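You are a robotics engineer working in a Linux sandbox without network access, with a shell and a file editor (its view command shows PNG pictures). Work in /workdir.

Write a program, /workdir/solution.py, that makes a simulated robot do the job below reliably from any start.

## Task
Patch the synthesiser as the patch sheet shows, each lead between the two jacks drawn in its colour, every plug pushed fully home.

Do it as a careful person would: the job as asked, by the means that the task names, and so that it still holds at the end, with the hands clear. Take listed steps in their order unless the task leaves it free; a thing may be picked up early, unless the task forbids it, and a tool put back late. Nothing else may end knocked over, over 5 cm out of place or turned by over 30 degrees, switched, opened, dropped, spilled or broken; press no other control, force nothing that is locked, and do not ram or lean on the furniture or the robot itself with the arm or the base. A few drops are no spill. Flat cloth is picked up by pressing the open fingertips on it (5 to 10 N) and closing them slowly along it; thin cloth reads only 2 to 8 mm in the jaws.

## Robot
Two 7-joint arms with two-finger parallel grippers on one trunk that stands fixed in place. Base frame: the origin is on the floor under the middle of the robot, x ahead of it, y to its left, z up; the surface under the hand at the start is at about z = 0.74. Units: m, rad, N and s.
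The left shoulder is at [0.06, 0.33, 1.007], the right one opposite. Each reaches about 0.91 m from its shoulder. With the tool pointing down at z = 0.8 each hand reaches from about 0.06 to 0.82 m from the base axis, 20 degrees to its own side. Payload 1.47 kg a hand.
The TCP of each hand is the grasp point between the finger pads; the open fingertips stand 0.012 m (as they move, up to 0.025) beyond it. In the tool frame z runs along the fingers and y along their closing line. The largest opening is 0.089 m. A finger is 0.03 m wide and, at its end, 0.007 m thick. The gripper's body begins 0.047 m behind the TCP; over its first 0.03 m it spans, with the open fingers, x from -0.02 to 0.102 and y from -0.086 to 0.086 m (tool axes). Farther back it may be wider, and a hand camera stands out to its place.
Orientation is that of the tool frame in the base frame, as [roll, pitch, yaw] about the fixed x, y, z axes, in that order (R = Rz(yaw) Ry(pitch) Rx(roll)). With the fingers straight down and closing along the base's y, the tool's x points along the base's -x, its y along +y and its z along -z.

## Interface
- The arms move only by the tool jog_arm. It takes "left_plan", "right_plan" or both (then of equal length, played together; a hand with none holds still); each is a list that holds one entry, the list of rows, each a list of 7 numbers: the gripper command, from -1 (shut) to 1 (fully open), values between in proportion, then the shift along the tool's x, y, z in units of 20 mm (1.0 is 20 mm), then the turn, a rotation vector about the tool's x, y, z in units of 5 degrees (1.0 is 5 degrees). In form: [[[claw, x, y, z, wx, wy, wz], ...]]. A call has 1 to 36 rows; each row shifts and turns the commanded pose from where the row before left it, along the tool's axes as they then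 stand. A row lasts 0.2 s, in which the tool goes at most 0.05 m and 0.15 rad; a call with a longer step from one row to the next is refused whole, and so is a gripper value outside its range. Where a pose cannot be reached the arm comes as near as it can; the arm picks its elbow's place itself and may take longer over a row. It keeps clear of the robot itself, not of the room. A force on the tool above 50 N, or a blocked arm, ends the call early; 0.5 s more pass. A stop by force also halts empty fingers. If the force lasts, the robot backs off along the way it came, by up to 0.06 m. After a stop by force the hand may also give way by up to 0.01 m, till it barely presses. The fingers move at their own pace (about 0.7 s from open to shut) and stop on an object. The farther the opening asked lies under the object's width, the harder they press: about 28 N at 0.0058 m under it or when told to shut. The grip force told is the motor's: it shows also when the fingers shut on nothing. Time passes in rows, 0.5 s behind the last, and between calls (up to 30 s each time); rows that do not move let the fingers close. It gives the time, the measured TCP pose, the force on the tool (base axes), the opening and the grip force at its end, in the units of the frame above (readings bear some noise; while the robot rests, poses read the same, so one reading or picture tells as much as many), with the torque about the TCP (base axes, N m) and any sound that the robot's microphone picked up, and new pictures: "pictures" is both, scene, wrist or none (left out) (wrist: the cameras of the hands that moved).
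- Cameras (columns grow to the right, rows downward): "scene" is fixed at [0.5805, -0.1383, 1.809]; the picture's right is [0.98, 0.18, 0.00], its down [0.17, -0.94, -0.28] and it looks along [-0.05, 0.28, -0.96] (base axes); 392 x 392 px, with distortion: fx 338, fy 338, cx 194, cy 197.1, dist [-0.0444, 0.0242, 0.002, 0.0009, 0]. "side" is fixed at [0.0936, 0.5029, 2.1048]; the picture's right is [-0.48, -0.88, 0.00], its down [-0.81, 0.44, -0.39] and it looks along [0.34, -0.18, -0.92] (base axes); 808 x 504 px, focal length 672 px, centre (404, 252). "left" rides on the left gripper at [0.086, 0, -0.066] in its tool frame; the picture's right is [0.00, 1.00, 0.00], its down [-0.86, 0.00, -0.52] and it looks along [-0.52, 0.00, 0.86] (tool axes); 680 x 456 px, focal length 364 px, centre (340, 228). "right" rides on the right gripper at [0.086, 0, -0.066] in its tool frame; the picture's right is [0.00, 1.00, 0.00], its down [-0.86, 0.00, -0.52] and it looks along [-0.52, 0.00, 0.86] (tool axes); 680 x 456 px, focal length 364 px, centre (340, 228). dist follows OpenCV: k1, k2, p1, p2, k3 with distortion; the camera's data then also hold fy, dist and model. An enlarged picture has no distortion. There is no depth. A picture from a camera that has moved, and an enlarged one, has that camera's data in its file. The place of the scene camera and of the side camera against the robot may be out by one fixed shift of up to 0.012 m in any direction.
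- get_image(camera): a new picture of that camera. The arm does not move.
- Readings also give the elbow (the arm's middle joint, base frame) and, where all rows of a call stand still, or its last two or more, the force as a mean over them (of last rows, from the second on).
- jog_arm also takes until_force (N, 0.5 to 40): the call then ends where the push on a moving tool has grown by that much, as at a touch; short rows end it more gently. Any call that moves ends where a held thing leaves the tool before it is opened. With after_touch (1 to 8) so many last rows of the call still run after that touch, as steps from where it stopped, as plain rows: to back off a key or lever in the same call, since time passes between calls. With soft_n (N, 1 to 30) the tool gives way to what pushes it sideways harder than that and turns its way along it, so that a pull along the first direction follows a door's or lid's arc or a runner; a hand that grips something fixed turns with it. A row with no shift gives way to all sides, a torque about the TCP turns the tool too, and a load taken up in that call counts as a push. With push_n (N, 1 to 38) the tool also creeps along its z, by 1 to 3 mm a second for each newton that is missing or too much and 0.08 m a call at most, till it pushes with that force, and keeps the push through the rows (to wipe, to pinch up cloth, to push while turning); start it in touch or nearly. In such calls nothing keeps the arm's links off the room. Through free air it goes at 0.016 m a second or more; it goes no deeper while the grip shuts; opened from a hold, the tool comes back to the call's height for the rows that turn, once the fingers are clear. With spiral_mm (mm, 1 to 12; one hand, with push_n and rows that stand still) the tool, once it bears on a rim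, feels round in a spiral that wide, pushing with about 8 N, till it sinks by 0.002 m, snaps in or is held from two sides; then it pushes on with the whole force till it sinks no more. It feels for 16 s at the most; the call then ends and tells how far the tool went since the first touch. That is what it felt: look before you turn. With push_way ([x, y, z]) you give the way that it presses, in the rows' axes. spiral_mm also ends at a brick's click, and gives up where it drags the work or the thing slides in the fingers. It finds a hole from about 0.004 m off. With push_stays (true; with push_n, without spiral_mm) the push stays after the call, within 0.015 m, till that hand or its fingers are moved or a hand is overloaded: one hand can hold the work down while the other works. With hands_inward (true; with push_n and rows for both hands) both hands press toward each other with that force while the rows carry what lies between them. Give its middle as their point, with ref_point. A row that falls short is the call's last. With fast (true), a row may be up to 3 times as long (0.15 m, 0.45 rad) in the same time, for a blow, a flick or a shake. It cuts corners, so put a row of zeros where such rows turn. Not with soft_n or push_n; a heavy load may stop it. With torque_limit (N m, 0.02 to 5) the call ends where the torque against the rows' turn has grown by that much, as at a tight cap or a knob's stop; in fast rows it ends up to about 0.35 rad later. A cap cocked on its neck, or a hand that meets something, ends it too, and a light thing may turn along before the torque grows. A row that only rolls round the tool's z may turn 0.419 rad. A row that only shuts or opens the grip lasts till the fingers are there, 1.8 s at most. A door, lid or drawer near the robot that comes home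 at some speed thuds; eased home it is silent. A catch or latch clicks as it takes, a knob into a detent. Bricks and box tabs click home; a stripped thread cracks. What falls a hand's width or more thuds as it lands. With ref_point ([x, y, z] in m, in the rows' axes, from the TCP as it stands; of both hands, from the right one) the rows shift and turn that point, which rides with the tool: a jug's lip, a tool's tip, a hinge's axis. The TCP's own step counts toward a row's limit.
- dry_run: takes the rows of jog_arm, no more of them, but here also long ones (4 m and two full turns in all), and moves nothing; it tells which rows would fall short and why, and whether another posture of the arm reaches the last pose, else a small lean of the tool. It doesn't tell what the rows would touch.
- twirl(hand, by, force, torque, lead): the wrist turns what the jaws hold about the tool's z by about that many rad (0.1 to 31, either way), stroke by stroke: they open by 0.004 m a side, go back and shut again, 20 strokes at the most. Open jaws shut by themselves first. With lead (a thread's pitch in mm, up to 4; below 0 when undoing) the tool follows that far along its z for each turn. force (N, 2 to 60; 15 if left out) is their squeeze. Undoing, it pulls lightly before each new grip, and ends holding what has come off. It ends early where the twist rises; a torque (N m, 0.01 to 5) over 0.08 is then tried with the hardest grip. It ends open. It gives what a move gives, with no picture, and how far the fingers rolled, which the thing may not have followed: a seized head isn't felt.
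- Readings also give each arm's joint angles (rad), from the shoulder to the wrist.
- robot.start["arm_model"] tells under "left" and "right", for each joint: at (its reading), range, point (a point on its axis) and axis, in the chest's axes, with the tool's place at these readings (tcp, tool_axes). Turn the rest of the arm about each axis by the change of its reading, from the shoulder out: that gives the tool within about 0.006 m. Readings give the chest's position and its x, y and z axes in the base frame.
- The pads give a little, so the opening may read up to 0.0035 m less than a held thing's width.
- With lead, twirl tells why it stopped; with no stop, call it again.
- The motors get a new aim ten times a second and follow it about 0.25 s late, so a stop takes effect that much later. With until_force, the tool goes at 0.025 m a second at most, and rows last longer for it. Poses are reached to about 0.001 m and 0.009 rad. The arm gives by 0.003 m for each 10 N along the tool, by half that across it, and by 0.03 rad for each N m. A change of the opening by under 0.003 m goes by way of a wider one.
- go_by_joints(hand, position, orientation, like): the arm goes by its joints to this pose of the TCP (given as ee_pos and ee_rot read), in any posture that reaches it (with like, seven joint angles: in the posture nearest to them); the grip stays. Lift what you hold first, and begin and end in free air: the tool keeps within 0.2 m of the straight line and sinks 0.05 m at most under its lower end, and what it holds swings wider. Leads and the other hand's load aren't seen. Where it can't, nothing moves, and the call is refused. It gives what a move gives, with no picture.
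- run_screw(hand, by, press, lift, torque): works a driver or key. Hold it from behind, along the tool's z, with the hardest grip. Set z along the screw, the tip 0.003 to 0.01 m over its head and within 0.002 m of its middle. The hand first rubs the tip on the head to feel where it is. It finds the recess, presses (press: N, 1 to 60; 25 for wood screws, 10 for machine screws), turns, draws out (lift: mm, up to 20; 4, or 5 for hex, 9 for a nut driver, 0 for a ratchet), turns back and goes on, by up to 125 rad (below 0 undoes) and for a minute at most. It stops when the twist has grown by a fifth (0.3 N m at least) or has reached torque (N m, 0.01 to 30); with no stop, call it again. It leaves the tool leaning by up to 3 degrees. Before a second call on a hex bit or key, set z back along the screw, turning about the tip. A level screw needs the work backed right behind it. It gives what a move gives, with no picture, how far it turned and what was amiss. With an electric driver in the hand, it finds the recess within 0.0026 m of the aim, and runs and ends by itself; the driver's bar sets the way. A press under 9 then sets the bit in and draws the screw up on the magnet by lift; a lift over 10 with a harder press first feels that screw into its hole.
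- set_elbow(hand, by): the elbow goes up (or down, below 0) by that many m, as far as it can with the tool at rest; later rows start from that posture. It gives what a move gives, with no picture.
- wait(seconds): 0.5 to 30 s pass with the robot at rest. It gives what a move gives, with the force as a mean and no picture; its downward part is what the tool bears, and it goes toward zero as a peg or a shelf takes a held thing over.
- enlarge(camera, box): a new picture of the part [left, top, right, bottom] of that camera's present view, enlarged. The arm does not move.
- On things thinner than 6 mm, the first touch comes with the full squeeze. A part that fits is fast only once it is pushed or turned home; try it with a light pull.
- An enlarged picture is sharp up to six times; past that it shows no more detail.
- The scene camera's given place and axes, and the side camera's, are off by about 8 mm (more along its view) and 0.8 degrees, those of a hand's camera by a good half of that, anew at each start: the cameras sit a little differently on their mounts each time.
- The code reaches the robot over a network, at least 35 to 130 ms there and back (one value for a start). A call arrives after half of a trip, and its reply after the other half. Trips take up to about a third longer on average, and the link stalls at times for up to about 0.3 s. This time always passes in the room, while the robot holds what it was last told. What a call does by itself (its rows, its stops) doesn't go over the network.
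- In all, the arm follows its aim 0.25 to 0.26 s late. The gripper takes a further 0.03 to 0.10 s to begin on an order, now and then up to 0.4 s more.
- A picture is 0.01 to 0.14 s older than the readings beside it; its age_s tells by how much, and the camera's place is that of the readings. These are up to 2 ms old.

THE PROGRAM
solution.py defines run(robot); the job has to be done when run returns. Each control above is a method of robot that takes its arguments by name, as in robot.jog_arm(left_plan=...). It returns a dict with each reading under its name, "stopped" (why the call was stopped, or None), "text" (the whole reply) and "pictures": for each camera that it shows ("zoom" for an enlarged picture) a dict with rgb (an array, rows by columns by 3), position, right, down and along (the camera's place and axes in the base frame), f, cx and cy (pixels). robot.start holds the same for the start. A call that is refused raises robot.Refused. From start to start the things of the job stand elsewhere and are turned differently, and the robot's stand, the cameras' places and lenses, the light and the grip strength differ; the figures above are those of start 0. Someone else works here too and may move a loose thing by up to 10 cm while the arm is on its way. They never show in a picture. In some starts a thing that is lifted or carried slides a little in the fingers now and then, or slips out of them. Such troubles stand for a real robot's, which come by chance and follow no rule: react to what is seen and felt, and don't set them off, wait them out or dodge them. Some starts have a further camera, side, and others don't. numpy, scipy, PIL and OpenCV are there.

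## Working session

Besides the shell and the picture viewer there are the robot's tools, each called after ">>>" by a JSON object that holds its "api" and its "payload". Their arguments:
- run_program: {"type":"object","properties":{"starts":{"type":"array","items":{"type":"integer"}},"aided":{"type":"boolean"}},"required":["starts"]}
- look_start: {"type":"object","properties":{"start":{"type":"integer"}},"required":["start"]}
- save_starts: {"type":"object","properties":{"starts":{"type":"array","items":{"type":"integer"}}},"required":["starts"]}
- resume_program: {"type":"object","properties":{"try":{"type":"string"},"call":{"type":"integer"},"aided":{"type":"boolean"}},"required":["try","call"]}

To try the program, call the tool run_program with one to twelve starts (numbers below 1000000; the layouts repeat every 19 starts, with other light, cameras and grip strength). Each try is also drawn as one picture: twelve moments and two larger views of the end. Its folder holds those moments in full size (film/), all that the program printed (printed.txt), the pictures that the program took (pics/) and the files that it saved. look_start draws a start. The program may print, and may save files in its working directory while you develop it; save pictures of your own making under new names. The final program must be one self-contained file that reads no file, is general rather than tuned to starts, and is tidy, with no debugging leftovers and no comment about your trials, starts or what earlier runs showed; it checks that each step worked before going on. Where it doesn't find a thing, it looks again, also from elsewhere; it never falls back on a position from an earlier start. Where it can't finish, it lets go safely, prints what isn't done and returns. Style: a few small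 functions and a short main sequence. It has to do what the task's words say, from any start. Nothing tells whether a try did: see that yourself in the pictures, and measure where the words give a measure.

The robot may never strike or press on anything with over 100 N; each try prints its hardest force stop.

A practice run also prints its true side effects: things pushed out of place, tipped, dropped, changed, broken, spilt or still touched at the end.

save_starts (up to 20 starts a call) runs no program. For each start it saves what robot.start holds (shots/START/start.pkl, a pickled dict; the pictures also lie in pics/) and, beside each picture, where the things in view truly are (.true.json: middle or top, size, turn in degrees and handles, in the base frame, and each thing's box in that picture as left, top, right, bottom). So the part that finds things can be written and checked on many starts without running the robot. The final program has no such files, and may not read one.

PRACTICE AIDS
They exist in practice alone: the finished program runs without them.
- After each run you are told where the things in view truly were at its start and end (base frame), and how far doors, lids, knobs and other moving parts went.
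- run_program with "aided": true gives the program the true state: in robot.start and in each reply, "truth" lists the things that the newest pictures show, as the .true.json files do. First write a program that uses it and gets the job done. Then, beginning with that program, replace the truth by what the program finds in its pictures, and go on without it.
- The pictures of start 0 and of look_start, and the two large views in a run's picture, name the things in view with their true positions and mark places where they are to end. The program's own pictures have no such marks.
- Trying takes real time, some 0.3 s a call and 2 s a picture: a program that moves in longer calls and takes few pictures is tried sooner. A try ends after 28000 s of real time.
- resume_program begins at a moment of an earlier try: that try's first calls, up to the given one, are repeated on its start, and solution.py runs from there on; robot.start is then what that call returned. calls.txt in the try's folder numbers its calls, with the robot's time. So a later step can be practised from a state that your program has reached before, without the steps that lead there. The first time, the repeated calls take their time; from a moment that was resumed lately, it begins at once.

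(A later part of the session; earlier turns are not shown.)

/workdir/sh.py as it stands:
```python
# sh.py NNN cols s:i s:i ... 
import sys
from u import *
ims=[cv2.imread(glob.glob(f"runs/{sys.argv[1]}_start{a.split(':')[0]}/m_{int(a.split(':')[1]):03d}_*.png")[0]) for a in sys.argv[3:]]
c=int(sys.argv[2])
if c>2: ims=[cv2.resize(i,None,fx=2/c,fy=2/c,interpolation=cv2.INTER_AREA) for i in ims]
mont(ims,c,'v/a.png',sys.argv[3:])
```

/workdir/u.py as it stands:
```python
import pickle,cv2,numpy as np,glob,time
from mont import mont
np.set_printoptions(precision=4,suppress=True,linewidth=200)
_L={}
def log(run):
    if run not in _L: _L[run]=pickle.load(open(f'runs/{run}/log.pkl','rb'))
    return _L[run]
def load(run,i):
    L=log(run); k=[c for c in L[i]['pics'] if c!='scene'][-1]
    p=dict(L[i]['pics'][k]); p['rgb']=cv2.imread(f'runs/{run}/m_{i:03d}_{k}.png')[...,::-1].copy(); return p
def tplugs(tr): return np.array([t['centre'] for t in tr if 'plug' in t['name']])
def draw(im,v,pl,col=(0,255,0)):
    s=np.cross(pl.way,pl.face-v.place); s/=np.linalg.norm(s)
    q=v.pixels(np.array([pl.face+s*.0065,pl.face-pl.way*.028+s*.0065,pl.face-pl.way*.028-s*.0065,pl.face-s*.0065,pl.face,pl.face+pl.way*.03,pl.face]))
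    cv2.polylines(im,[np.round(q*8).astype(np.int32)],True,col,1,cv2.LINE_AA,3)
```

>>> {"api": "run_program", "payload": {"starts": [1017,1023,1025,1019,1020,1007,1009,1011,1012,1015,1016,1022]}}

```text
start 1017: the program ran to its end; ended at 1074 s after 461 calls; force stops 0; side effects: none; picture: runs/023_start1017/film.png
truly, at the start (base frame, m): synthesiser cable middle [0.773, -0.154, 0.751]; synthesiser cable plug middle [0.672, -0.138, 0.754], turned -89.0 degrees; synthesiser cable plug middle [0.673, -0.172, 0.754], turned -89.0 degrees; synthesiser cable middle [0.64, 0.491, 0.751]; synthesiser cable plug middle [0.623, 0.39, 0.754], turned 0.0 degrees; synthesiser cable plug middle [0.656, 0.39, 0.754], turned 0.0 degrees; synthesiser cable middle [0.775, -0.292, 0.751]; synthesiser cable plug middle [0.674, -0.276, 0.754], turned -89.0 degrees; synthesiser cable plug middle [0.674, -0.31, 0.754], turned -89.0 degrees; synthesiser cable middle [0.502, 0.491, 0.751]; synthesiser cable plug middle [0.485, 0.39, 0.754], turned 0.0 degrees; synthesiser cable plug middle [0.518, 0.39, 0.754], turned 0.0 degrees; synthesiser cable middle [0.709, 0.491, 0.751]; synthesiser cable plug middle [0.692, 0.39, 0.754], turned 0.0 degrees; synthesiser cable plug middle [0.725, 0.39, 0.754], turned 0.0 degrees; synthesiser cable middle [0.774, -0.223, 0.751]
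truly, at the end (base frame, m): synthesiser cable middle [0.623, 0.246, 0.826]; synthesiser cable plug middle [0.575, 0.27, 0.795], turned 111.0 degrees; synthesiser cable plug middle [0.613, 0.22, 0.795], turned 90.0 degrees; synthesiser cable middle [0.572, 0.223, 0.888]; synthesiser cable plug middle [0.537, 0.27, 0.795], turned -55.0 degrees; synthesiser cable plug middle [0.575, 0.17, 0.795], turned -59.0 degrees; synthesiser cable middle [0.596, 0.194, 0.894]; synthesiser cable plug middle [0.613, 0.17, 0.795], turned 100.0 degrees; synthesiser cable plug middle [0.575, 0.22, 0.795], turned 124.0 degrees; synthesiser cable middle [0.59, 0.172, 0.887]; synthesiser cable plug middle [0.537, 0.22, 0.795], turned -59.0 degrees; synthesiser cable plug middle [0.613, 0.12, 0.795], turned -62.0 degrees; synthesiser cable middle [0.589, 0.123, 0.864]; synthesiser cable plug middle [0.537, 0.17, 0.795], turned -69.0 degrees; synthesiser cable middle [0.535, 0.11, 0.816]; synthesiser cable plug middle [0.576, 0.07, 0.795], turned 107.0 degrees
All leads are patched.
leads 8.0 mishaps 0

start 1023: the program ran to its end; ended at 26 s after 21 calls; force stops 0; side effects: none; picture: runs/023_start1023/film.png
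truly, at the start (base frame, m): synthesiser cable middle [0.818, -0.201, 0.751]; synthesiser cable plug middle [0.717, -0.184, 0.754], turned -90.0 degrees; synthesiser cable plug middle [0.717, -0.217, 0.754], turned -90.0 degrees; synthesiser cable middle [0.704, 0.453, 0.751]; synthesiser cable plug middle [0.69, 0.352, 0.754], turned 2.0 degrees; synthesiser cable plug middle [0.724, 0.353, 0.754], turned 2.0 degrees; synthesiser cable middle [0.818, -0.339, 0.751]; synthesiser cable plug middle [0.717, -0.322, 0.754], turned -90.0 degrees; synthesiser cable plug middle [0.717, -0.355, 0.754], turned -90.0 degrees; synthesiser cable middle [0.566, 0.449, 0.751]; synthesiser cable plug middle [0.552, 0.348, 0.754], turned 2.0 degrees; synthesiser cable plug middle [0.586, 0.349, 0.754], turned 2.0 degrees; synthesiser cable middle [0.773, 0.455, 0.751]; synthesiser cable plug middle [0.759, 0.354, 0.754], turned 2.0 degrees; synthesiser cable plug middle [0.793, 0.355, 0.754], turned 2.0 degrees; synthesiser cable middle [0.818, -0.27, 0.751]
truly, at the end (base frame, m): synthesiser cable middle [0.818, -0.201, 0.751]; synthesiser cable plug middle [0.717, -0.184, 0.754], turned -90.0 degrees; synthesiser cable plug middle [0.717, -0.217, 0.754], turned -90.0 degrees; synthesiser cable middle [0.704, 0.453, 0.751]; synthesiser cable plug middle [0.69, 0.352, 0.754], turned 2.0 degrees; synthesiser cable plug middle [0.724, 0.353, 0.754], turned 2.0 degrees; synthesiser cable middle [0.818, -0.339, 0.751]; synthesiser cable plug middle [0.717, -0.322, 0.754], turned -90.0 degrees; synthesiser cable plug middle [0.717, -0.355, 0.754], turned -90.0 degrees; synthesiser cable middle [0.566, 0.449, 0.751]; synthesiser cable plug middle [0.552, 0.348, 0.754], turned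 2.0 degrees; synthesiser cable plug middle [0.586, 0.349, 0.754], turned 2.0 degrees; synthesiser cable middle [0.773, 0.455, 0.751]; synthesiser cable plug middle [0.759, 0.354, 0.754], turned 2.0 degrees; synthesiser cable plug middle [0.793, 0.355, 0.754], turned 2.0 degrees; synthesiser cable middle [0.818, -0.27, 0.751]
Trouble: a move was stopped.
Trouble: a move was stopped.
Trouble: a move was stopped.
Nothing is patched.
leads 0.0 mishaps 3

start 1025: the program ran to its end; ended at 1606 s after 691 calls; force stops 0; side effects: patch blue a is still touched; picture: runs/023_start1025/film.png
truly, at the start (base frame, m): synthesiser cable middle [0.718, -0.151, 0.751]; synthesiser cable plug middle [0.617, -0.134, 0.754], turned -90.0 degrees; synthesiser cable plug middle [0.617, -0.167, 0.754], turned -90.0 degrees; synthesiser cable middle [0.607, 0.499, 0.751]; synthesiser cable plug middle [0.591, 0.398, 0.754], turned 1.0 degrees; synthesiser cable plug middle [0.625, 0.398, 0.754], turned 1.0 degrees; synthesiser cable middle [0.718, -0.289, 0.751]; synthesiser cable plug middle [0.617, -0.272, 0.754], turned -90.0 degrees; synthesiser cable plug middle [0.617, -0.305, 0.754], turned -90.0 degrees; synthesiser cable middle [0.469, 0.497, 0.751]; synthesiser cable plug middle [0.453, 0.397, 0.754], turned 1.0 degrees; synthesiser cable plug middle [0.487, 0.397, 0.754], turned 1.0 degrees; synthesiser cable middle [0.676, 0.499, 0.751]; synthesiser cable plug middle [0.66, 0.399, 0.754], turned 1.0 degrees; synthesiser cable plug middle [0.694, 0.399, 0.754], turned 1.0 degrees; synthesiser cable middle [0.718, -0.22, 0.751]
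truly, at the end (base frame, m): synthesiser cable middle [0.511, 0.232, 0.83]; synthesiser cable plug middle [0.54, 0.226, 0.795], turned 109.0 degrees; synthesiser cable plug middle [0.495, 0.27, 0.795], turned 112.0 degrees; synthesiser cable middle [0.498, 0.223, 0.89]; synthesiser cable plug middle [0.457, 0.264, 0.795], turned -58.0 degrees; synthesiser cable plug middle [0.509, 0.171, 0.795], turned -65.0 degrees; synthesiser cable middle [0.492, 0.19, 0.82]; synthesiser cable plug middle [0.502, 0.22, 0.795], turned 5.0 degrees; synthesiser cable plug middle [0.547, 0.176, 0.795], turned 90.0 degrees; synthesiser cable middle [0.525, 0.171, 0.884]; synthesiser cable plug middle [0.465, 0.215, 0.795], turned -62.0 degrees; synthesiser cable plug middle [0.554, 0.127, 0.795], turned -56.0 degrees; synthesiser cable middle [0.75, -0.26, 0.754]; synthesiser cable plug middle [0.674, -0.32, 0.754], turned 82.0 degrees; synthesiser cable plug middle [0.653, -0.269, 0.755], turned 126.0 degrees; synthesiser cable middle [0.481, 0.1, 0.828]
The blue lead gave trouble: a plug would not go into its jack; its plug was not gripped.
leads 7.0 mishaps 7

start 1019: the program ran to its end; ended at 1016 s after 455 calls; force stops 0; side effects: none; picture: runs/023_start1019/film.png
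truly, at the start (base frame, m): synthesiser cable middle [0.768, -0.201, 0.751]; synthesiser cable plug middle [0.667, -0.184, 0.754], turned -90.0 degrees; synthesiser cable plug middle [0.667, -0.217, 0.754], turned -90.0 degrees; synthesiser cable middle [0.642, 0.446, 0.751]; synthesiser cable plug middle [0.627, 0.346, 0.754], turned 1.0 degrees; synthesiser cable plug middle [0.661, 0.346, 0.754], turned 1.0 degrees; synthesiser cable middle [0.768, -0.339, 0.751]; synthesiser cable plug middle [0.667, -0.322, 0.754], turned -90.0 degrees; synthesiser cable plug middle [0.667, -0.355, 0.754], turned -90.0 degrees; synthesiser cable middle [0.504, 0.444, 0.751]; synthesiser cable plug middle [0.489, 0.343, 0.754], turned 1.0 degrees; synthesiser cable plug middle [0.523, 0.344, 0.754], turned 1.0 degrees; synthesiser cable middle [0.711, 0.447, 0.751]; synthesiser cable plug middle [0.696, 0.347, 0.754], turned 1.0 degrees; synthesiser cable plug middle [0.73, 0.347, 0.754], turned 1.0 degrees; synthesiser cable middle [0.768, -0.27, 0.751]
truly, at the end (base frame, m): synthesiser cable middle [0.603, 0.192, 0.826]; synthesiser cable plug middle [0.554, 0.213, 0.795], turned 109.0 degrees; synthesiser cable plug middle [0.595, 0.166, 0.795], turned 93.0 degrees; synthesiser cable middle [0.555, 0.166, 0.89]; synthesiser cable plug middle [0.516, 0.211, 0.795], turned -65.0 degrees; synthesiser cable plug middle [0.561, 0.114, 0.795], turned -58.0 degrees; synthesiser cable middle [0.606, 0.155, 0.83]; synthesiser cable plug middle [0.557, 0.164, 0.795], turned 105.0 degrees; synthesiser cable plug middle [0.599, 0.116, 0.795], turned 57.0 degrees; synthesiser cable middle [0.57, 0.116, 0.89]; synthesiser cable plug middle [0.519, 0.161, 0.795], turned -72.0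 degrees; synthesiser cable plug middle [0.602, 0.066, 0.795], turned -54.0 degrees; synthesiser cable middle [0.565, 0.054, 0.826]; synthesiser cable plug middle [0.605, 0.016, 0.795], turned -47.0 degrees; synthesiser cable plug middle [0.523, 0.111, 0.795], turned -65.0 degrees; synthesiser cable middle [0.527, 0.051, 0.814]
All leads are patched.
leads 8.0 mishaps 0

start 1020: the program ran to its end; ended at 1407 s after 618 calls; force stops 0; side effects: none; picture: runs/023_start1020/film.png
truly, at the start (base frame, m): synthesiser cable middle [0.718, -0.15, 0.751]; synthesiser cable plug middle [0.617, -0.133, 0.754], turned -90.0 degrees; synthesiser cable plug middle [0.617, -0.167, 0.754], turned -90.0 degrees; synthesiser cable middle [0.581, 0.504, 0.751]; synthesiser cable plug middle [0.566, 0.403, 0.754], turned 1.0 degrees; synthesiser cable plug middle [0.6, 0.404, 0.754], turned 1.0 degrees; synthesiser cable middle [0.718, -0.288, 0.751]; synthesiser cable plug middle [0.617, -0.271, 0.754], turned -90.0 degrees; synthesiser cable plug middle [0.617, -0.305, 0.754], turned -90.0 degrees; synthesiser cable middle [0.443, 0.501, 0.751]; synthesiser cable plug middle [0.428, 0.401, 0.754], turned 1.0 degrees; synthesiser cable plug middle [0.462, 0.401, 0.754], turned 1.0 degrees; synthesiser cable middle [0.65, 0.505, 0.751]; synthesiser cable plug middle [0.635, 0.404, 0.754], turned 1.0 degrees; synthesiser cable plug middle [0.669, 0.405, 0.754], turned 1.0 degrees; synthesiser cable middle [0.718, -0.219, 0.751]
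truly, at the end (base frame, m): synthesiser cable middle [0.511, 0.223, 0.843]; synthesiser cable plug middle [0.552, 0.219, 0.795], turned 109.0 degrees; synthesiser cable plug middle [0.51, 0.266, 0.795], turned 112.0 degrees; synthesiser cable middle [0.511, 0.219, 0.89]; synthesiser cable plug middle [0.472, 0.262, 0.795], turned -65.0 degrees; synthesiser cable plug middle [0.519, 0.166, 0.795], turned -58.0 degrees; synthesiser cable middle [0.504, 0.185, 0.821]; synthesiser cable plug middle [0.515, 0.216, 0.795], turned 10.0 degrees; synthesiser cable plug middle [0.557, 0.17, 0.795], turned 87.0 degrees; synthesiser cable middle [0.525, 0.166, 0.87]; synthesiser cable plug middle [0.477, 0.212, 0.795], turned -67.0 degrees; synthesiser cable plug middle [0.562, 0.12, 0.795], turned -53.0 degrees; synthesiser cable middle [0.54, 0.118, 0.83]; synthesiser cable plug middle [0.566, 0.07, 0.795], turned -47.0 degrees; synthesiser cable plug middle [0.481, 0.163, 0.795], turned -23.0 degrees; synthesiser cable middle [0.488, 0.1, 0.815]
Trouble: a move was stopped.
All leads are patched.
leads 8.0 mishaps 4

start 1007: the program did not end by itself; ended at 974 s after 433 calls; force stops 0; side effects: the physics blew up; patch white is still touched; patch purple is still touched; patch red is still touched; pressed on mic boom with the arm or base; picture: runs/023_start1007/film.png
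truly, at the start (base frame, m): synthesiser cable middle [0.718, -0.103, 0.751]; synthesiser cable plug middle [0.617, -0.086, 0.754], turned -90.0 degrees; synthesiser cable plug middle [0.618, -0.12, 0.754], turned -90.0 degrees; synthesiser cable middle [0.6, 0.552, 0.751]; synthesiser cable plug middle [0.584, 0.451, 0.754], turned 0.0 degrees; synthesiser cable plug middle [0.618, 0.451, 0.754], turned 0.0 degrees; synthesiser cable middle [0.719, -0.241, 0.751]; synthesiser cable plug middle [0.618, -0.224, 0.754], turned -90.0 degrees; synthesiser cable plug middle [0.619, -0.258, 0.754], turned -90.0 degrees; synthesiser cable middle [0.462, 0.55, 0.751]; synthesiser cable plug middle [0.446, 0.45, 0.754], turned 0.0 degrees; synthesiser cable plug middle [0.48, 0.45, 0.754], turned 0.0 degrees; synthesiser cable middle [0.669, 0.552, 0.751]; synthesiser cable plug middle [0.653, 0.451, 0.754], turned 0.0 degrees; synthesiser cable plug middle [0.687, 0.452, 0.754], turned 0.0 degrees; synthesiser cable middle [0.719, -0.172, 0.751]

start 1009: the program ran to its end; ended at 1037 s after 459 calls; force stops 0; side effects: none; picture: runs/023_start1009/film.png
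truly, at the start (base frame, m): synthesiser cable middle [0.774, -0.147, 0.751]; synthesiser cable plug middle [0.673, -0.131, 0.754], turned -90.0 degrees; synthesiser cable plug middle [0.673, -0.165, 0.754], turned -90.0 degrees; synthesiser cable middle [0.627, 0.5, 0.751]; synthesiser cable plug middle [0.607, 0.4, 0.754], turned -2.0 degrees; synthesiser cable plug middle [0.641, 0.399, 0.754], turned -2.0 degrees; synthesiser cable middle [0.775, -0.285, 0.751]; synthesiser cable plug middle [0.674, -0.269, 0.754], turned -90.0 degrees; synthesiser cable plug middle [0.674, -0.303, 0.754], turned -90.0 degrees; synthesiser cable middle [0.489, 0.505, 0.751]; synthesiser cable plug middle [0.469, 0.405, 0.754], turned -2.0 degrees; synthesiser cable plug middle [0.503, 0.404, 0.754], turned -2.0 degrees; synthesiser cable middle [0.696, 0.498, 0.751]; synthesiser cable plug middle [0.676, 0.398, 0.754], turned -2.0 degrees; synthesiser cable plug middle [0.71, 0.397, 0.754], turned -2.0 degrees; synthesiser cable middle [0.774, -0.216, 0.751]
truly, at the end (base frame, m): synthesiser cable middle [0.548, 0.242, 0.849]; synthesiser cable plug middle [0.606, 0.238, 0.795], turned 109.0 degrees; synthesiser cable plug middle [0.569, 0.288, 0.795], turned 116.0 degrees; synthesiser cable middle [0.565, 0.239, 0.888]; synthesiser cable plug middle [0.531, 0.289, 0.795], turned -68.0 degrees; synthesiser cable plug middle [0.567, 0.188, 0.795], turned -55.0 degrees; synthesiser cable middle [0.588, 0.211, 0.894]; synthesiser cable plug middle [0.605, 0.187, 0.795], turned 106.0 degrees; synthesiser cable plug middle [0.568, 0.238, 0.795], turned 117.0 degrees; synthesiser cable middle [0.581, 0.189, 0.886]; synthesiser cable plug middle [0.53, 0.239, 0.795], turned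 -64.0 degrees; synthesiser cable plug middle [0.604, 0.138, 0.795], turned -56.0 degrees; synthesiser cable middle [0.56, 0.128, 0.824]; synthesiser cable plug middle [0.603, 0.088, 0.795], turned -45.0 degrees; synthesiser cable plug middle [0.529, 0.189, 0.795], turned -72.0 degrees; synthesiser cable middle [0.53, 0.126, 0.818]
All leads are patched.
leads 8.0 mishaps 0

start 1011: the program ran to its end; ended at 1591 s after 714 calls; force stops 0; side effects: patch yellow a is still touched; picture: runs/023_start1011/film.png
truly, at the start (base frame, m): synthesiser cable middle [0.718, -0.151, 0.751]; synthesiser cable plug middle [0.617, -0.134, 0.754], turned -90.0 degrees; synthesiser cable plug middle [0.617, -0.167, 0.754], turned -90.0 degrees; synthesiser cable middle [0.59, 0.503, 0.751]; synthesiser cable plug middle [0.572, 0.402, 0.754], turned -1.0 degrees; synthesiser cable plug middle [0.605, 0.402, 0.754], turned -1.0 degrees; synthesiser cable middle [0.718, -0.289, 0.751]; synthesiser cable plug middle [0.617, -0.272, 0.754], turned -90.0 degrees; synthesiser cable plug middle [0.617, -0.305, 0.754], turned -90.0 degrees; synthesiser cable middle [0.452, 0.505, 0.751]; synthesiser cable plug middle [0.434, 0.404, 0.754], turned -1.0 degrees; synthesiser cable plug middle [0.468, 0.404, 0.754], turned -1.0 degrees; synthesiser cable middle [0.659, 0.502, 0.751]; synthesiser cable plug middle [0.641, 0.401, 0.754], turned -1.0 degrees; synthesiser cable plug middle [0.674, 0.401, 0.754], turned -1.0 degrees; synthesiser cable middle [0.718, -0.22, 0.751]
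truly, at the end (base frame, m): synthesiser cable middle [0.519, 0.216, 0.823]; synthesiser cable plug middle [0.566, 0.21, 0.795], turned 111.0 degrees; synthesiser cable plug middle [0.527, 0.26, 0.795], turned 110.0 degrees; synthesiser cable middle [0.523, 0.21, 0.888]; synthesiser cable plug middle [0.49, 0.26, 0.795], turned -69.0 degrees; synthesiser cable plug middle [0.528, 0.16, 0.795], turned -54.0 degrees; synthesiser cable middle [0.55, 0.179, 0.894]; synthesiser cable plug middle [0.566, 0.16, 0.795], turned 108.0 degrees; synthesiser cable plug middle [0.528, 0.21, 0.795], turned 126.0 degrees; synthesiser cable middle [0.542, -0.141, 1.065]; synthesiser cable plug middle [0.617, -0.14, 1.162], turned -123.0 degrees; synthesiser cable plug middle [0.549, -0.142, 0.899], turned 178.0 degrees; synthesiser cable middle [0.529, 0.101, 0.826]; synthesiser cable plug middle [0.567, 0.06, 0.795], turned -47.0 degrees; synthesiser cable plug middle [0.49, 0.16, 0.795], turned -66.0 degrees; synthesiser cable middle [0.486, 0.104, 0.834]
The yellow lead gave trouble: a plug would not go into its jack; its plug was not gripped.
leads 7.0 mishaps 7

start 1012: the program ran to its end; ended at 1491 s after 661 calls; force stops 0; side effects: patch yellow a is still touched; picture: runs/023_start1012/film.png
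truly, at the start (base frame, m): synthesiser cable middle [0.718, -0.151, 0.751]; synthesiser cable plug middle [0.617, -0.134, 0.754], turned -90.0 degrees; synthesiser cable plug middle [0.617, -0.167, 0.754], turned -90.0 degrees; synthesiser cable middle [0.601, 0.494, 0.751]; synthesiser cable plug middle [0.584, 0.393, 0.754], turned 0.0 degrees; synthesiser cable plug middle [0.618, 0.393, 0.754], turned 0.0 degrees; synthesiser cable middle [0.718, -0.289, 0.751]; synthesiser cable plug middle [0.617, -0.272, 0.754], turned -90.0 degrees; synthesiser cable plug middle [0.617, -0.305, 0.754], turned -90.0 degrees; synthesiser cable middle [0.463, 0.494, 0.751]; synthesiser cable plug middle [0.446, 0.394, 0.754], turned 0.0 degrees; synthesiser cable plug middle [0.48, 0.394, 0.754], turned 0.0 degrees; synthesiser cable middle [0.67, 0.493, 0.751]; synthesiser cable plug middle [0.653, 0.393, 0.754], turned 0.0 degrees; synthesiser cable plug middle [0.687, 0.393, 0.754], turned 0.0 degrees; synthesiser cable middle [0.718, -0.22, 0.751]
truly, at the end (base frame, m): synthesiser cable middle [0.521, 0.229, 0.839]; synthesiser cable plug middle [0.568, 0.226, 0.795], turned 106.0 degrees; synthesiser cable plug middle [0.53, 0.276, 0.795], turned 117.0 degrees; synthesiser cable middle [0.53, 0.213, 0.866]; synthesiser cable plug middle [0.492, 0.276, 0.795], turned -72.0 degrees; synthesiser cable plug middle [0.53, 0.176, 0.795], turned -54.0 degrees; synthesiser cable middle [0.547, 0.196, 0.894]; synthesiser cable plug middle [0.568, 0.176, 0.795], turned 101.0 degrees; synthesiser cable plug middle [0.53, 0.226, 0.795], turned 123.0 degrees; synthesiser cable middle [0.734, -0.303, 0.757]; synthesiser cable plug middle [0.642, -0.286, 0.755], turned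 34.0 degrees; synthesiser cable plug middle [0.657, -0.242, 0.755], turned 79.0 degrees; synthesiser cable middle [0.53, 0.117, 0.826]; synthesiser cable plug middle [0.569, 0.076, 0.795], turned -48.0 degrees; synthesiser cable plug middle [0.492, 0.176, 0.795], turned -64.0 degrees; synthesiser cable middle [0.492, 0.115, 0.816]
The yellow lead gave trouble: a plug would not go into its jack; its plug was not gripped.
leads 7.0 mishaps 7

start 1015: the program ran to its end; ended at 1035 s after 453 calls; force stops 0; side effects: none; picture: runs/023_start1015/film.png
truly, at the start (base frame, m): synthesiser cable middle [0.718, -0.1, 0.751]; synthesiser cable plug middle [0.617, -0.083, 0.754], turned -90.0 degrees; synthesiser cable plug middle [0.617, -0.117, 0.754], turned -90.0 degrees; synthesiser cable middle [0.589, 0.541, 0.751]; synthesiser cable plug middle [0.572, 0.44, 0.754], turned 0.0 degrees; synthesiser cable plug middle [0.606, 0.44, 0.754], turned 0.0 degrees; synthesiser cable middle [0.718, -0.238, 0.751]; synthesiser cable plug middle [0.617, -0.221, 0.754], turned -90.0 degrees; synthesiser cable plug middle [0.617, -0.255, 0.754], turned -90.0 degrees; synthesiser cable middle [0.451, 0.541, 0.751]; synthesiser cable plug middle [0.434, 0.44, 0.754], turned 0.0 degrees; synthesiser cable plug middle [0.468, 0.44, 0.754], turned 0.0 degrees; synthesiser cable middle [0.658, 0.541, 0.751]; synthesiser cable plug middle [0.641, 0.44, 0.754], turned 0.0 degrees; synthesiser cable plug middle [0.675, 0.44, 0.754], turned 0.0 degrees; synthesiser cable middle [0.718, -0.169, 0.751]
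truly, at the end (base frame, m): synthesiser cable middle [0.518, 0.289, 0.838]; synthesiser cable plug middle [0.556, 0.28, 0.795], turned 108.0 degrees; synthesiser cable plug middle [0.519, 0.331, 0.795], turned 113.0 degrees; synthesiser cable middle [0.514, 0.277, 0.888]; synthesiser cable plug middle [0.481, 0.332, 0.795], turned -76.0 degrees; synthesiser cable plug middle [0.517, 0.231, 0.795], turned -54.0 degrees; synthesiser cable middle [0.535, 0.259, 0.893]; synthesiser cable plug middle [0.555, 0.23, 0.795], turned 110.0 degrees; synthesiser cable plug middle [0.518, 0.281, 0.795], turned 112.0 degrees; synthesiser cable middle [0.528, 0.226, 0.878]; synthesiser cable plug middle [0.48, 0.282, 0.795], turned -71.0 degrees; synthesiser cable plug middle [0.554, 0.18, 0.795], turned -54.0 degrees; synthesiser cable middle [0.518, 0.171, 0.827]; synthesiser cable plug middle [0.553, 0.13, 0.795], turned -45.0 degrees; synthesiser cable plug middle [0.479, 0.232, 0.795], turned -69.0 degrees; synthesiser cable middle [0.477, 0.172, 0.815]
All leads are patched.
leads 8.0 mishaps 0

start 1016: the program ran to its end; ended at 1567 s after 677 calls; force stops 0; side effects: patch yellow a is still touched; picture: runs/023_start1016/film.png
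truly, at the start (base frame, m): synthesiser cable middle [0.768, -0.151, 0.751]; synthesiser cable plug middle [0.667, -0.134, 0.754], turned -90.0 degrees; synthesiser cable plug middle [0.667, -0.167, 0.754], turned -90.0 degrees; synthesiser cable middle [0.669, 0.505, 0.751]; synthesiser cable plug middle [0.65, 0.405, 0.754], turned -1.0 degrees; synthesiser cable plug middle [0.684, 0.404, 0.754], turned -1.0 degrees; synthesiser cable middle [0.768, -0.289, 0.751]; synthesiser cable plug middle [0.667, -0.272, 0.754], turned -90.0 degrees; synthesiser cable plug middle [0.667, -0.305, 0.754], turned -90.0 degrees; synthesiser cable middle [0.531, 0.508, 0.751]; synthesiser cable plug middle [0.512, 0.407, 0.754], turned -1.0 degrees; synthesiser cable plug middle [0.546, 0.407, 0.754], turned -1.0 degrees; synthesiser cable middle [0.738, 0.504, 0.751]; synthesiser cable plug middle [0.719, 0.404, 0.754], turned -1.0 degrees; synthesiser cable plug middle [0.753, 0.403, 0.754], turned -1.0 degrees; synthesiser cable middle [0.768, -0.22, 0.751]
truly, at the end (base frame, m): synthesiser cable middle [0.573, 0.218, 0.839]; synthesiser cable plug middle [0.621, 0.216, 0.795], turned 111.0 degrees; synthesiser cable plug middle [0.584, 0.267, 0.795], turned 110.0 degrees; synthesiser cable middle [0.577, 0.212, 0.888]; synthesiser cable plug middle [0.546, 0.268, 0.795], turned -68.0 degrees; synthesiser cable plug middle [0.581, 0.167, 0.795], turned -55.0 degrees; synthesiser cable middle [0.6, 0.186, 0.894]; synthesiser cable plug middle [0.619, 0.166, 0.795], turned 100.0 degrees; synthesiser cable plug middle [0.583, 0.217, 0.795], turned 123.0 degrees; synthesiser cable middle [0.587, -0.126, 1.064]; synthesiser cable plug middle [0.663, -0.128, 1.161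], turned -152.0 degrees; synthesiser cable plug middle [0.592, -0.125, 0.897], turned -179.0 degrees; synthesiser cable middle [0.569, 0.105, 0.823]; synthesiser cable plug middle [0.617, 0.066, 0.795], turned -30.0 degrees; synthesiser cable plug middle [0.543, 0.168, 0.795], turned -74.0 degrees; synthesiser cable middle [0.537, 0.108, 0.825]
The yellow lead gave trouble: a plug would not go into its jack; its plug was not gripped.
leads 7.0 mishaps 7

start 1022: the program ran to its end; ended at 1119 s after 514 calls; force stops 0; side effects: patch yellow is still touched; picture: runs/023_start1022/film.png
truly, at the start (base frame, m): synthesiser cable middle [0.718, -0.2, 0.751]; synthesiser cable plug middle [0.617, -0.183, 0.754], turned -90.0 degrees; synthesiser cable plug middle [0.617, -0.217, 0.754], turned -90.0 degrees; synthesiser cable middle [0.58, 0.444, 0.751]; synthesiser cable plug middle [0.557, 0.345, 0.754], turned -4.0 degrees; synthesiser cable plug middle [0.591, 0.343, 0.754], turned -4.0 degrees; synthesiser cable middle [0.718, -0.338, 0.751]; synthesiser cable plug middle [0.617, -0.321, 0.754], turned -90.0 degrees; synthesiser cable plug middle [0.617, -0.355, 0.754], turned -90.0 degrees; synthesiser cable middle [0.443, 0.453, 0.751]; synthesiser cable plug middle [0.419, 0.354, 0.754], turned -4.0 degrees; synthesiser cable plug middle [0.453, 0.352, 0.754], turned -4.0 degrees; synthesiser cable middle [0.649, 0.439, 0.751]; synthesiser cable plug middle [0.626, 0.34, 0.754], turned -4.0 degrees; synthesiser cable plug middle [0.659, 0.338, 0.754], turned -4.0 degrees; synthesiser cable middle [0.718, -0.269, 0.751]
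truly, at the end (base frame, m): synthesiser cable middle [0.523, 0.32, 0.967]; synthesiser cable plug middle [0.547, 0.311, 0.918], turned 96.0 degrees; synthesiser cable plug middle [0.514, 0.365, 0.925], turned 99.0 degrees; synthesiser cable middle [0.506, 0.303, 0.956]; synthesiser cable plug middle [0.504, 0.265, 0.921], turned -62.0 degrees; synthesiser cable plug middle [0.477, 0.368, 0.93], turned -72.0 degrees; synthesiser cable middle [0.488, 0.296, 0.946]; synthesiser cable plug middle [0.541, 0.262, 0.915], turned 64.0 degrees; synthesiser cable plug middle [0.509, 0.315, 0.923], turned -19.0 degrees; synthesiser cable middle [0.508, 0.265, 1.021]; synthesiser cable plug middle [0.472, 0.318, 0.929], turned -79.0 degrees; synthesiser cable plug middle [0.536, 0.213, 0.914], turned -66.0 degrees; synthesiser cable middle [0.514, 0.218, 0.975]; synthesiser cable plug middle [0.466, 0.269, 0.926], turned -74.0 degrees; synthesiser cable plug middle [0.532, 0.162, 0.911], turned -73.0 degrees; synthesiser cable middle [0.464, 0.207, 0.951]
All leads are patched.
leads 8.0 mishaps 0
```

```bash
cd /workdir; python3 sm.py 023 16 | cut -c1-135
```

```text
== 023_start1007 S=(0.52,0.21) n=560 t=962 real=30min elbow 0.254@0 
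   283 yellow went [  1.4   0.1 -15.6] NOSNAP
   286 yellow went [  1.6  -0.1 -14.3] NOSNAP
   289 yellow went [  1.6  -0.3 -15.1] NOSNAP
   301 yellow plug_first: a plug would not go into its jack
   463 green SNAG l z0.957 F[-1.0, -0.2, -3.0] M[-0.06, 0.09, 0.0]
   529 pink went [  0.7   0.3 -14.9] NOSNAP
== 023_start1009 S=(0.57,0.16) n=649 t=1037 real=31min elbow 0.207@313 All leads are patched. / leads 8.0 mishaps 0
   552 orange SNAG l z0.866 F[2.3, 1.0, -2.0] M[-0.05, -0.04, -0.07]
== 023_start1011 S=(0.53,0.14) n=946 t=1590 real=53min elbow 0.288@0 The yellow lead gave trouble: a plug would not go into its jack; i
   136 red went [  0.   -0.7 -10.3] NOSNAP
   139 red went [  0.5  -1.2 -10.3] NOSNAP
   142 red went [-0.1 -1.2 -9.3] NOSNAP
   154 red plug_first: a plug would not go into its jack
   324 yellow went [ -0.7  -0.1 -29.1] NOSNAP
   327 yellow went [  1.1   0.3 -10.5] NOSNAP
   330 yellow went [ -0.7   0.2 -29.3] NOSNAP
   342 yellow plug_first: a plug would not go into its jack
   368 yellow went [ -0.4   0.4 -29.2] NOSNAP
   371 yellow went [  0.4  -1.1 -25.3] NOSNAP
   374 yellow went [ -1.4   0.8 -26.6] NOSNAP
   386 yellow plug_first: a plug would not go into its jack
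   442 yellow went [  0.4   1.1 -10.4] NOSNAP
   445 yellow went [ 1.   0.  -9.8] NOSNAP
   448 yellow went [  1.2  -0.4 -16.3] NOSNAP
   460 yellow plug_first: a plug would not go into its jack
== 023_start1012 S=(0.53,0.15) n=890 t=1491 real=47min elbow 0.199@507 The yellow lead gave trouble: a plug would not go into its jack;
   281 yellow went [  0.9   0.1 -15.2] NOSNAP
   284 yellow went [ 0.8  0.2 -9.2] NOSNAP
   287 yellow went [ -0.1   0.5 -24.8] NOSNAP
   299 yellow plug_first: a plug would not go into its jack
   324 yellow went [  0.5   0.1 -15.1] NOSNAP
   327 yellow went [ 0.8  0.7 -9.4] NOSNAP
   330 yellow went [  1.2   0.1 -14.7] NOSNAP
   342 yellow plug_first: a plug would not go into its jack
   399 yellow went [  0.2   0.9 -15. ] NOSNAP
   402 yellow went [ -0.4   0.5 -24.9] NOSNAP
   405 yellow went [  0.9   0.3 -13.9] NOSNAP
   417 yellow plug_first: a plug would not go into its jack
   442 yellow went [ -0.2   1.1 -25.1] NOSNAP
   445 yellow went [ -1.4   1.2 -25.9] NOSNAP
   448 yellow went [ 0.6 -0.3 -9.6] NOSNAP
   460 yellow plug_first: a plug would not go into its jack
== 023_start1015 S=(0.52,0.21) n=630 t=1035 real=30min elbow 0.169@5 All leads are patched. / leads 8.0 mishaps 0

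== 023_start1016 S=(0.58,0.14) n=910 t=1567 real=50min elbow 0.282@0 The yellow lead gave trouble: a plug would not go into its jack; i
   283 yellow went [  1.   -0.4 -15.5] NOSNAP
   286 yellow went [ 1.  -0.3 -9.3] NOSNAP
   289 yellow went [  1.   -0.2 -15. ] NOSNAP
   301 yellow plug_first: a plug would not go into its jack
   326 yellow went [  0.7   0.  -15.2] NOSNAP
   329 yellow went [  1.    0.3 -10.3] NOSNAP
   332 yellow went [  1.2   0.1 -14.7] NOSNAP
   344 yellow plug_first: a plug would not go into its jack
   377 yellow fetch.pick_up: its plug was not gripped
   405 yellow fetch.pick_up: its plug was not gripped
   435 yellow fetch.pick_up: its plug was not gripped
   626 pink SNAG l z0.909 F[2.3, -2.2, -2.0] M[-0.08, -0.02, -0.04]
   702 orange SNAG l z0.863 F[2.6, 1.8, -2.0] M[0.0, -0.03, -0.01]
   842 yellow went [  1.    0.4 -14.9] NOSNAP
   845 yellow went [  1.4  -0.4 -14.7] NOSNAP
   848 yellow went [  1.3  -0.5 -14.8] NOSNAP
== 023_start1017 S=(0.57,0.15) n=647 t=1073 real=33min elbow 0.273@0 All leads are patched. / leads 8.0 mishaps 0
   554 orange SNAG l z0.865 F[1.8, 0.8, -2.6] M[-0.02, -0.01, -0.01]
== 023_start1019 S=(0.56,0.09) n=638 t=1016 real=28min elbow 0.277@0 All leads are patched. / leads 8.0 mishaps 0

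== 023_start1020 S=(0.52,0.14) n=849 t=1406 real=46min elbow 0.276@2 Trouble: a move was stopped. / All leads are patched. / leads 8.0 
   0  survey.find_panel.move: the left forearm leant on something, up to 73 N
   1  survey.find_panel.move: a move was stopped
   138 red went [  0.9   0.2 -15.5] NOSNAP
   141 red went [  1.5   0.4 -15.5] NOSNAP
   363 blue went [ -2.    0.5 -29.6] NOSNAP
   366 blue went [  0.3  -0.1 -13.3] NOSNAP
   369 blue went [  0.9  -0.4 -11.3] NOSNAP
   381 blue plug_first: a plug would not go into its jack
   409 blue went [ -0.2   0.8 -15.2] NOSNAP
   412 blue went [  0.4   0.4 -10.4] NOSNAP
   415 blue went [  0.5  -0.2 -15.4] NOSNAP
   427 blue plug_first: a plug would not go into its jack
   486 blue went [  0.7   0.6 -15.1] NOSNAP
   489 blue went [ -1.2   1.6 -29.6] NOSNAP
   492 blue went [  0.6  -0.3 -13.3] NOSNAP
   504 blue plug_first: a plug would not go into its jack
== 023_start1022 S=(0.52,0.10) n=717 t=1118 real=32min elbow 0.266@5 All leads are patched. / leads 8.0 mishaps 0
   559 orange SNAG l z0.864 F[2.4, -0.3, -2.4] M[0.01, -0.01, -0.03]
   692 orange SNAG l z0.917 F[-0.1, -0.3, -1.5] M[0.03, 0.04, -0.03]
   694 orange SNAG l z0.920 F[-1.9, 0.0, -4.7] M[0.02, 0.02, 0.02]
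   697 orange SNAG l z0.933 F[-1.8, -1.8, -6.9] M[0.1, 0.1, -0.03]
   699 orange SNAG l z0.933 F[0.2, -1.9, -5.8] M[0.09, 0.11, -0.02]
   701 orange SNAG l z0.934 F[-0.6, -2.4, -6.7] M[0.09, 0.09, -0.07]
   704 orange SNAG l z0.935 F[-1.8, -0.9, -7.3] M[0.07, 0.1, -0.05]
   707 orange SNAG l z0.940 F[1.2, -3.4, -8.9] M[0.18, 0.17, -0.07]
   710 orange SNAG l z0.938 F[-0.3, -1.4, -9.0] M[0.14, 0.15, -0.05]
== 023_start1023 S=(0.00,0.00) n=24 t=26 real=0min elbow 0.361@12 Trouble: a move was stopped. / Trouble: a move was stopped. / Trouble
   5  attempt.survey.move: the left forearm leant on something, up to 61 N
   6  attempt.survey.move: a move was stopped
   12  attempt.survey.move: the left forearm leant on something, up to 76 N
   13  attempt.survey.move: a move was stopped
   19  attempt.survey.move: the left forearm leant on something, up to 51 N
   20  attempt.survey.move: a move was stopped
== 023_start1025 S=(0.51,0.15) n=924 t=1606 real=53min elbow 0.220@253 The blue lead gave trouble: a plug would not go into its jack; i
   136 red went [  0.4  -0.2 -15.1] NOSNAP
   139 red went [  0.1  -0.4 -14.6] NOSNAP
   142 red went [ -2.8  -0.2 -26.5] NOSNAP
   154 red plug_first: a plug would not go into its jack
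   393 blue went [ -1.3   0.2 -29. ] NOSNAP
   396 blue went [  0.7  -0.1 -15.1] NOSNAP
   399 blue went [  0.1  -0.1 -14.9] NOSNAP
   411 blue plug_first: a plug would not go into its jack
   439 blue went [ -0.4   1.4 -16.9] NOSNAP
   442 blue went [  1.    0.1 -14.1] NOSNAP
   445 blue went [ -1.3   0.2 -26.2] NOSNAP
   457 blue plug_first: a plug would not go into its jack
   490 blue fetch.pick_up: its plug was not gripped
   518 blue fetch.pick_up: its plug was not gripped
   571 blue went [ -0.3   1.  -16.3] NOSNAP
   574 blue went [  0.3   0.3 -15.1] NOSNAP
```

```bash
cd /workdir; python3 lg.py 023_start1012 272 301 | cut -c1-210; python3 sh.py 023 3 1012:275 1012:278 1012:318 1012:321 1016:277 1016:280 1025:130 1025:133 1020:357 1020:360 1007:523 1007:526
```

```text
272 pinch_shaft.pinch.grip t=448 r1 R(0.539,-0.122,0.939) w5.7
273 plug_first.move t=451 r6 L(0.494,0.225,1.024) w12.7 R(0.408,0.070,0.903) w5.7
274 insert note [([0.4926,0.2259,0.79]),[([0.0006,-0.,0.0344]),([0.0066,0.,1.]),1.0],[115]]
276 plug_first.insert.relocate PANEL (-0.3,-0.2,0.0) 0.58
277 plug_first.insert.move t=455 r7 L(0.493,0.225,0.870) w12.7
279 plug_first.insert.relocate PANEL (-0.2,-0.4,0.0) 0.41
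280 plug_first.insert.move t=458 r8 L(0.493,0.225,0.857) w12.7
281 plug_first.insert.push t=462 r15 L(0.493,0.226,0.827) w12.7 the left tool went since the first touch: [0.0009, 0.0001, -0.0152] | stopped in row 3 (left hand): it sank and bears again, or is held from two s
282 insert.sweep.move t=464 r6 L(0.494,0.226,0.857) w12.7
283 insert.sweep.move t=467 r10 L(0.492,0.226,0.856) w12.7
284 plug_first.insert.push t=474 r25 L(0.493,0.226,0.828) w12.7 the left tool went since the first touch: [0.0008, 0.0002, -0.0092] | stopped in row 3 (left hand): it sank and bears again, or is held from two s
285 insert.sweep.move t=476 r8 L(0.493,0.226,0.857) w12.7
286 insert.sweep.move t=482 r24 L(0.494,0.226,0.858) w12.7
287 plug_first.insert.push t=486 r19 L(0.493,0.226,0.828) w12.7 the left tool went since the first touch: [-0.0001, 0.0005, -0.0248] | stopped in row 3 (left hand): it sank and bears again, or is held from two 
288 plug_first.insert.move t=488 r8 L(0.493,0.226,0.864) w12.7
289 insert.lift.feel t=493 r17 L(0.492,0.227,0.985) w12.7
290 plug_first.dangle.move t=494 r2 L(0.493,0.226,1.020) w12.7
291 plug_first.dangle.move t=498 r9 L(0.579,-0.123,1.236) w12.7 R(0.541,-0.134,0.932) w5.7
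292 plug_first.dangle.grip t=499 r3 R(0.541,-0.134,0.932) w50.0
293 plug_first.dangle.move t=501 r4 R(0.540,-0.213,0.936) w50.0
294 plug_first.give_back.move t=504 r6 L(0.581,-0.128,1.172) w12.7 R(0.631,-0.194,1.153) w50.0
295 give_back.pinch_shaft.move t=505 r2 R(0.634,-0.138,1.152) w50.0
296 pinch_shaft.pinch.grip t=507 r2 R(0.634,-0.138,1.153) w6.0
297 plug_first.give_back.grip t=508 r2 L(0.581,-0.128,1.172) w39.6
298 plug_first.give_back.move t=510 r5 L(0.549,-0.124,1.254) w39.6
299 plug_first MISHAP ('aplugwouldnotgointoitsjack',)
300 present.move t=511 r1 R(0.635,-0.139,1.152) w6.0
```

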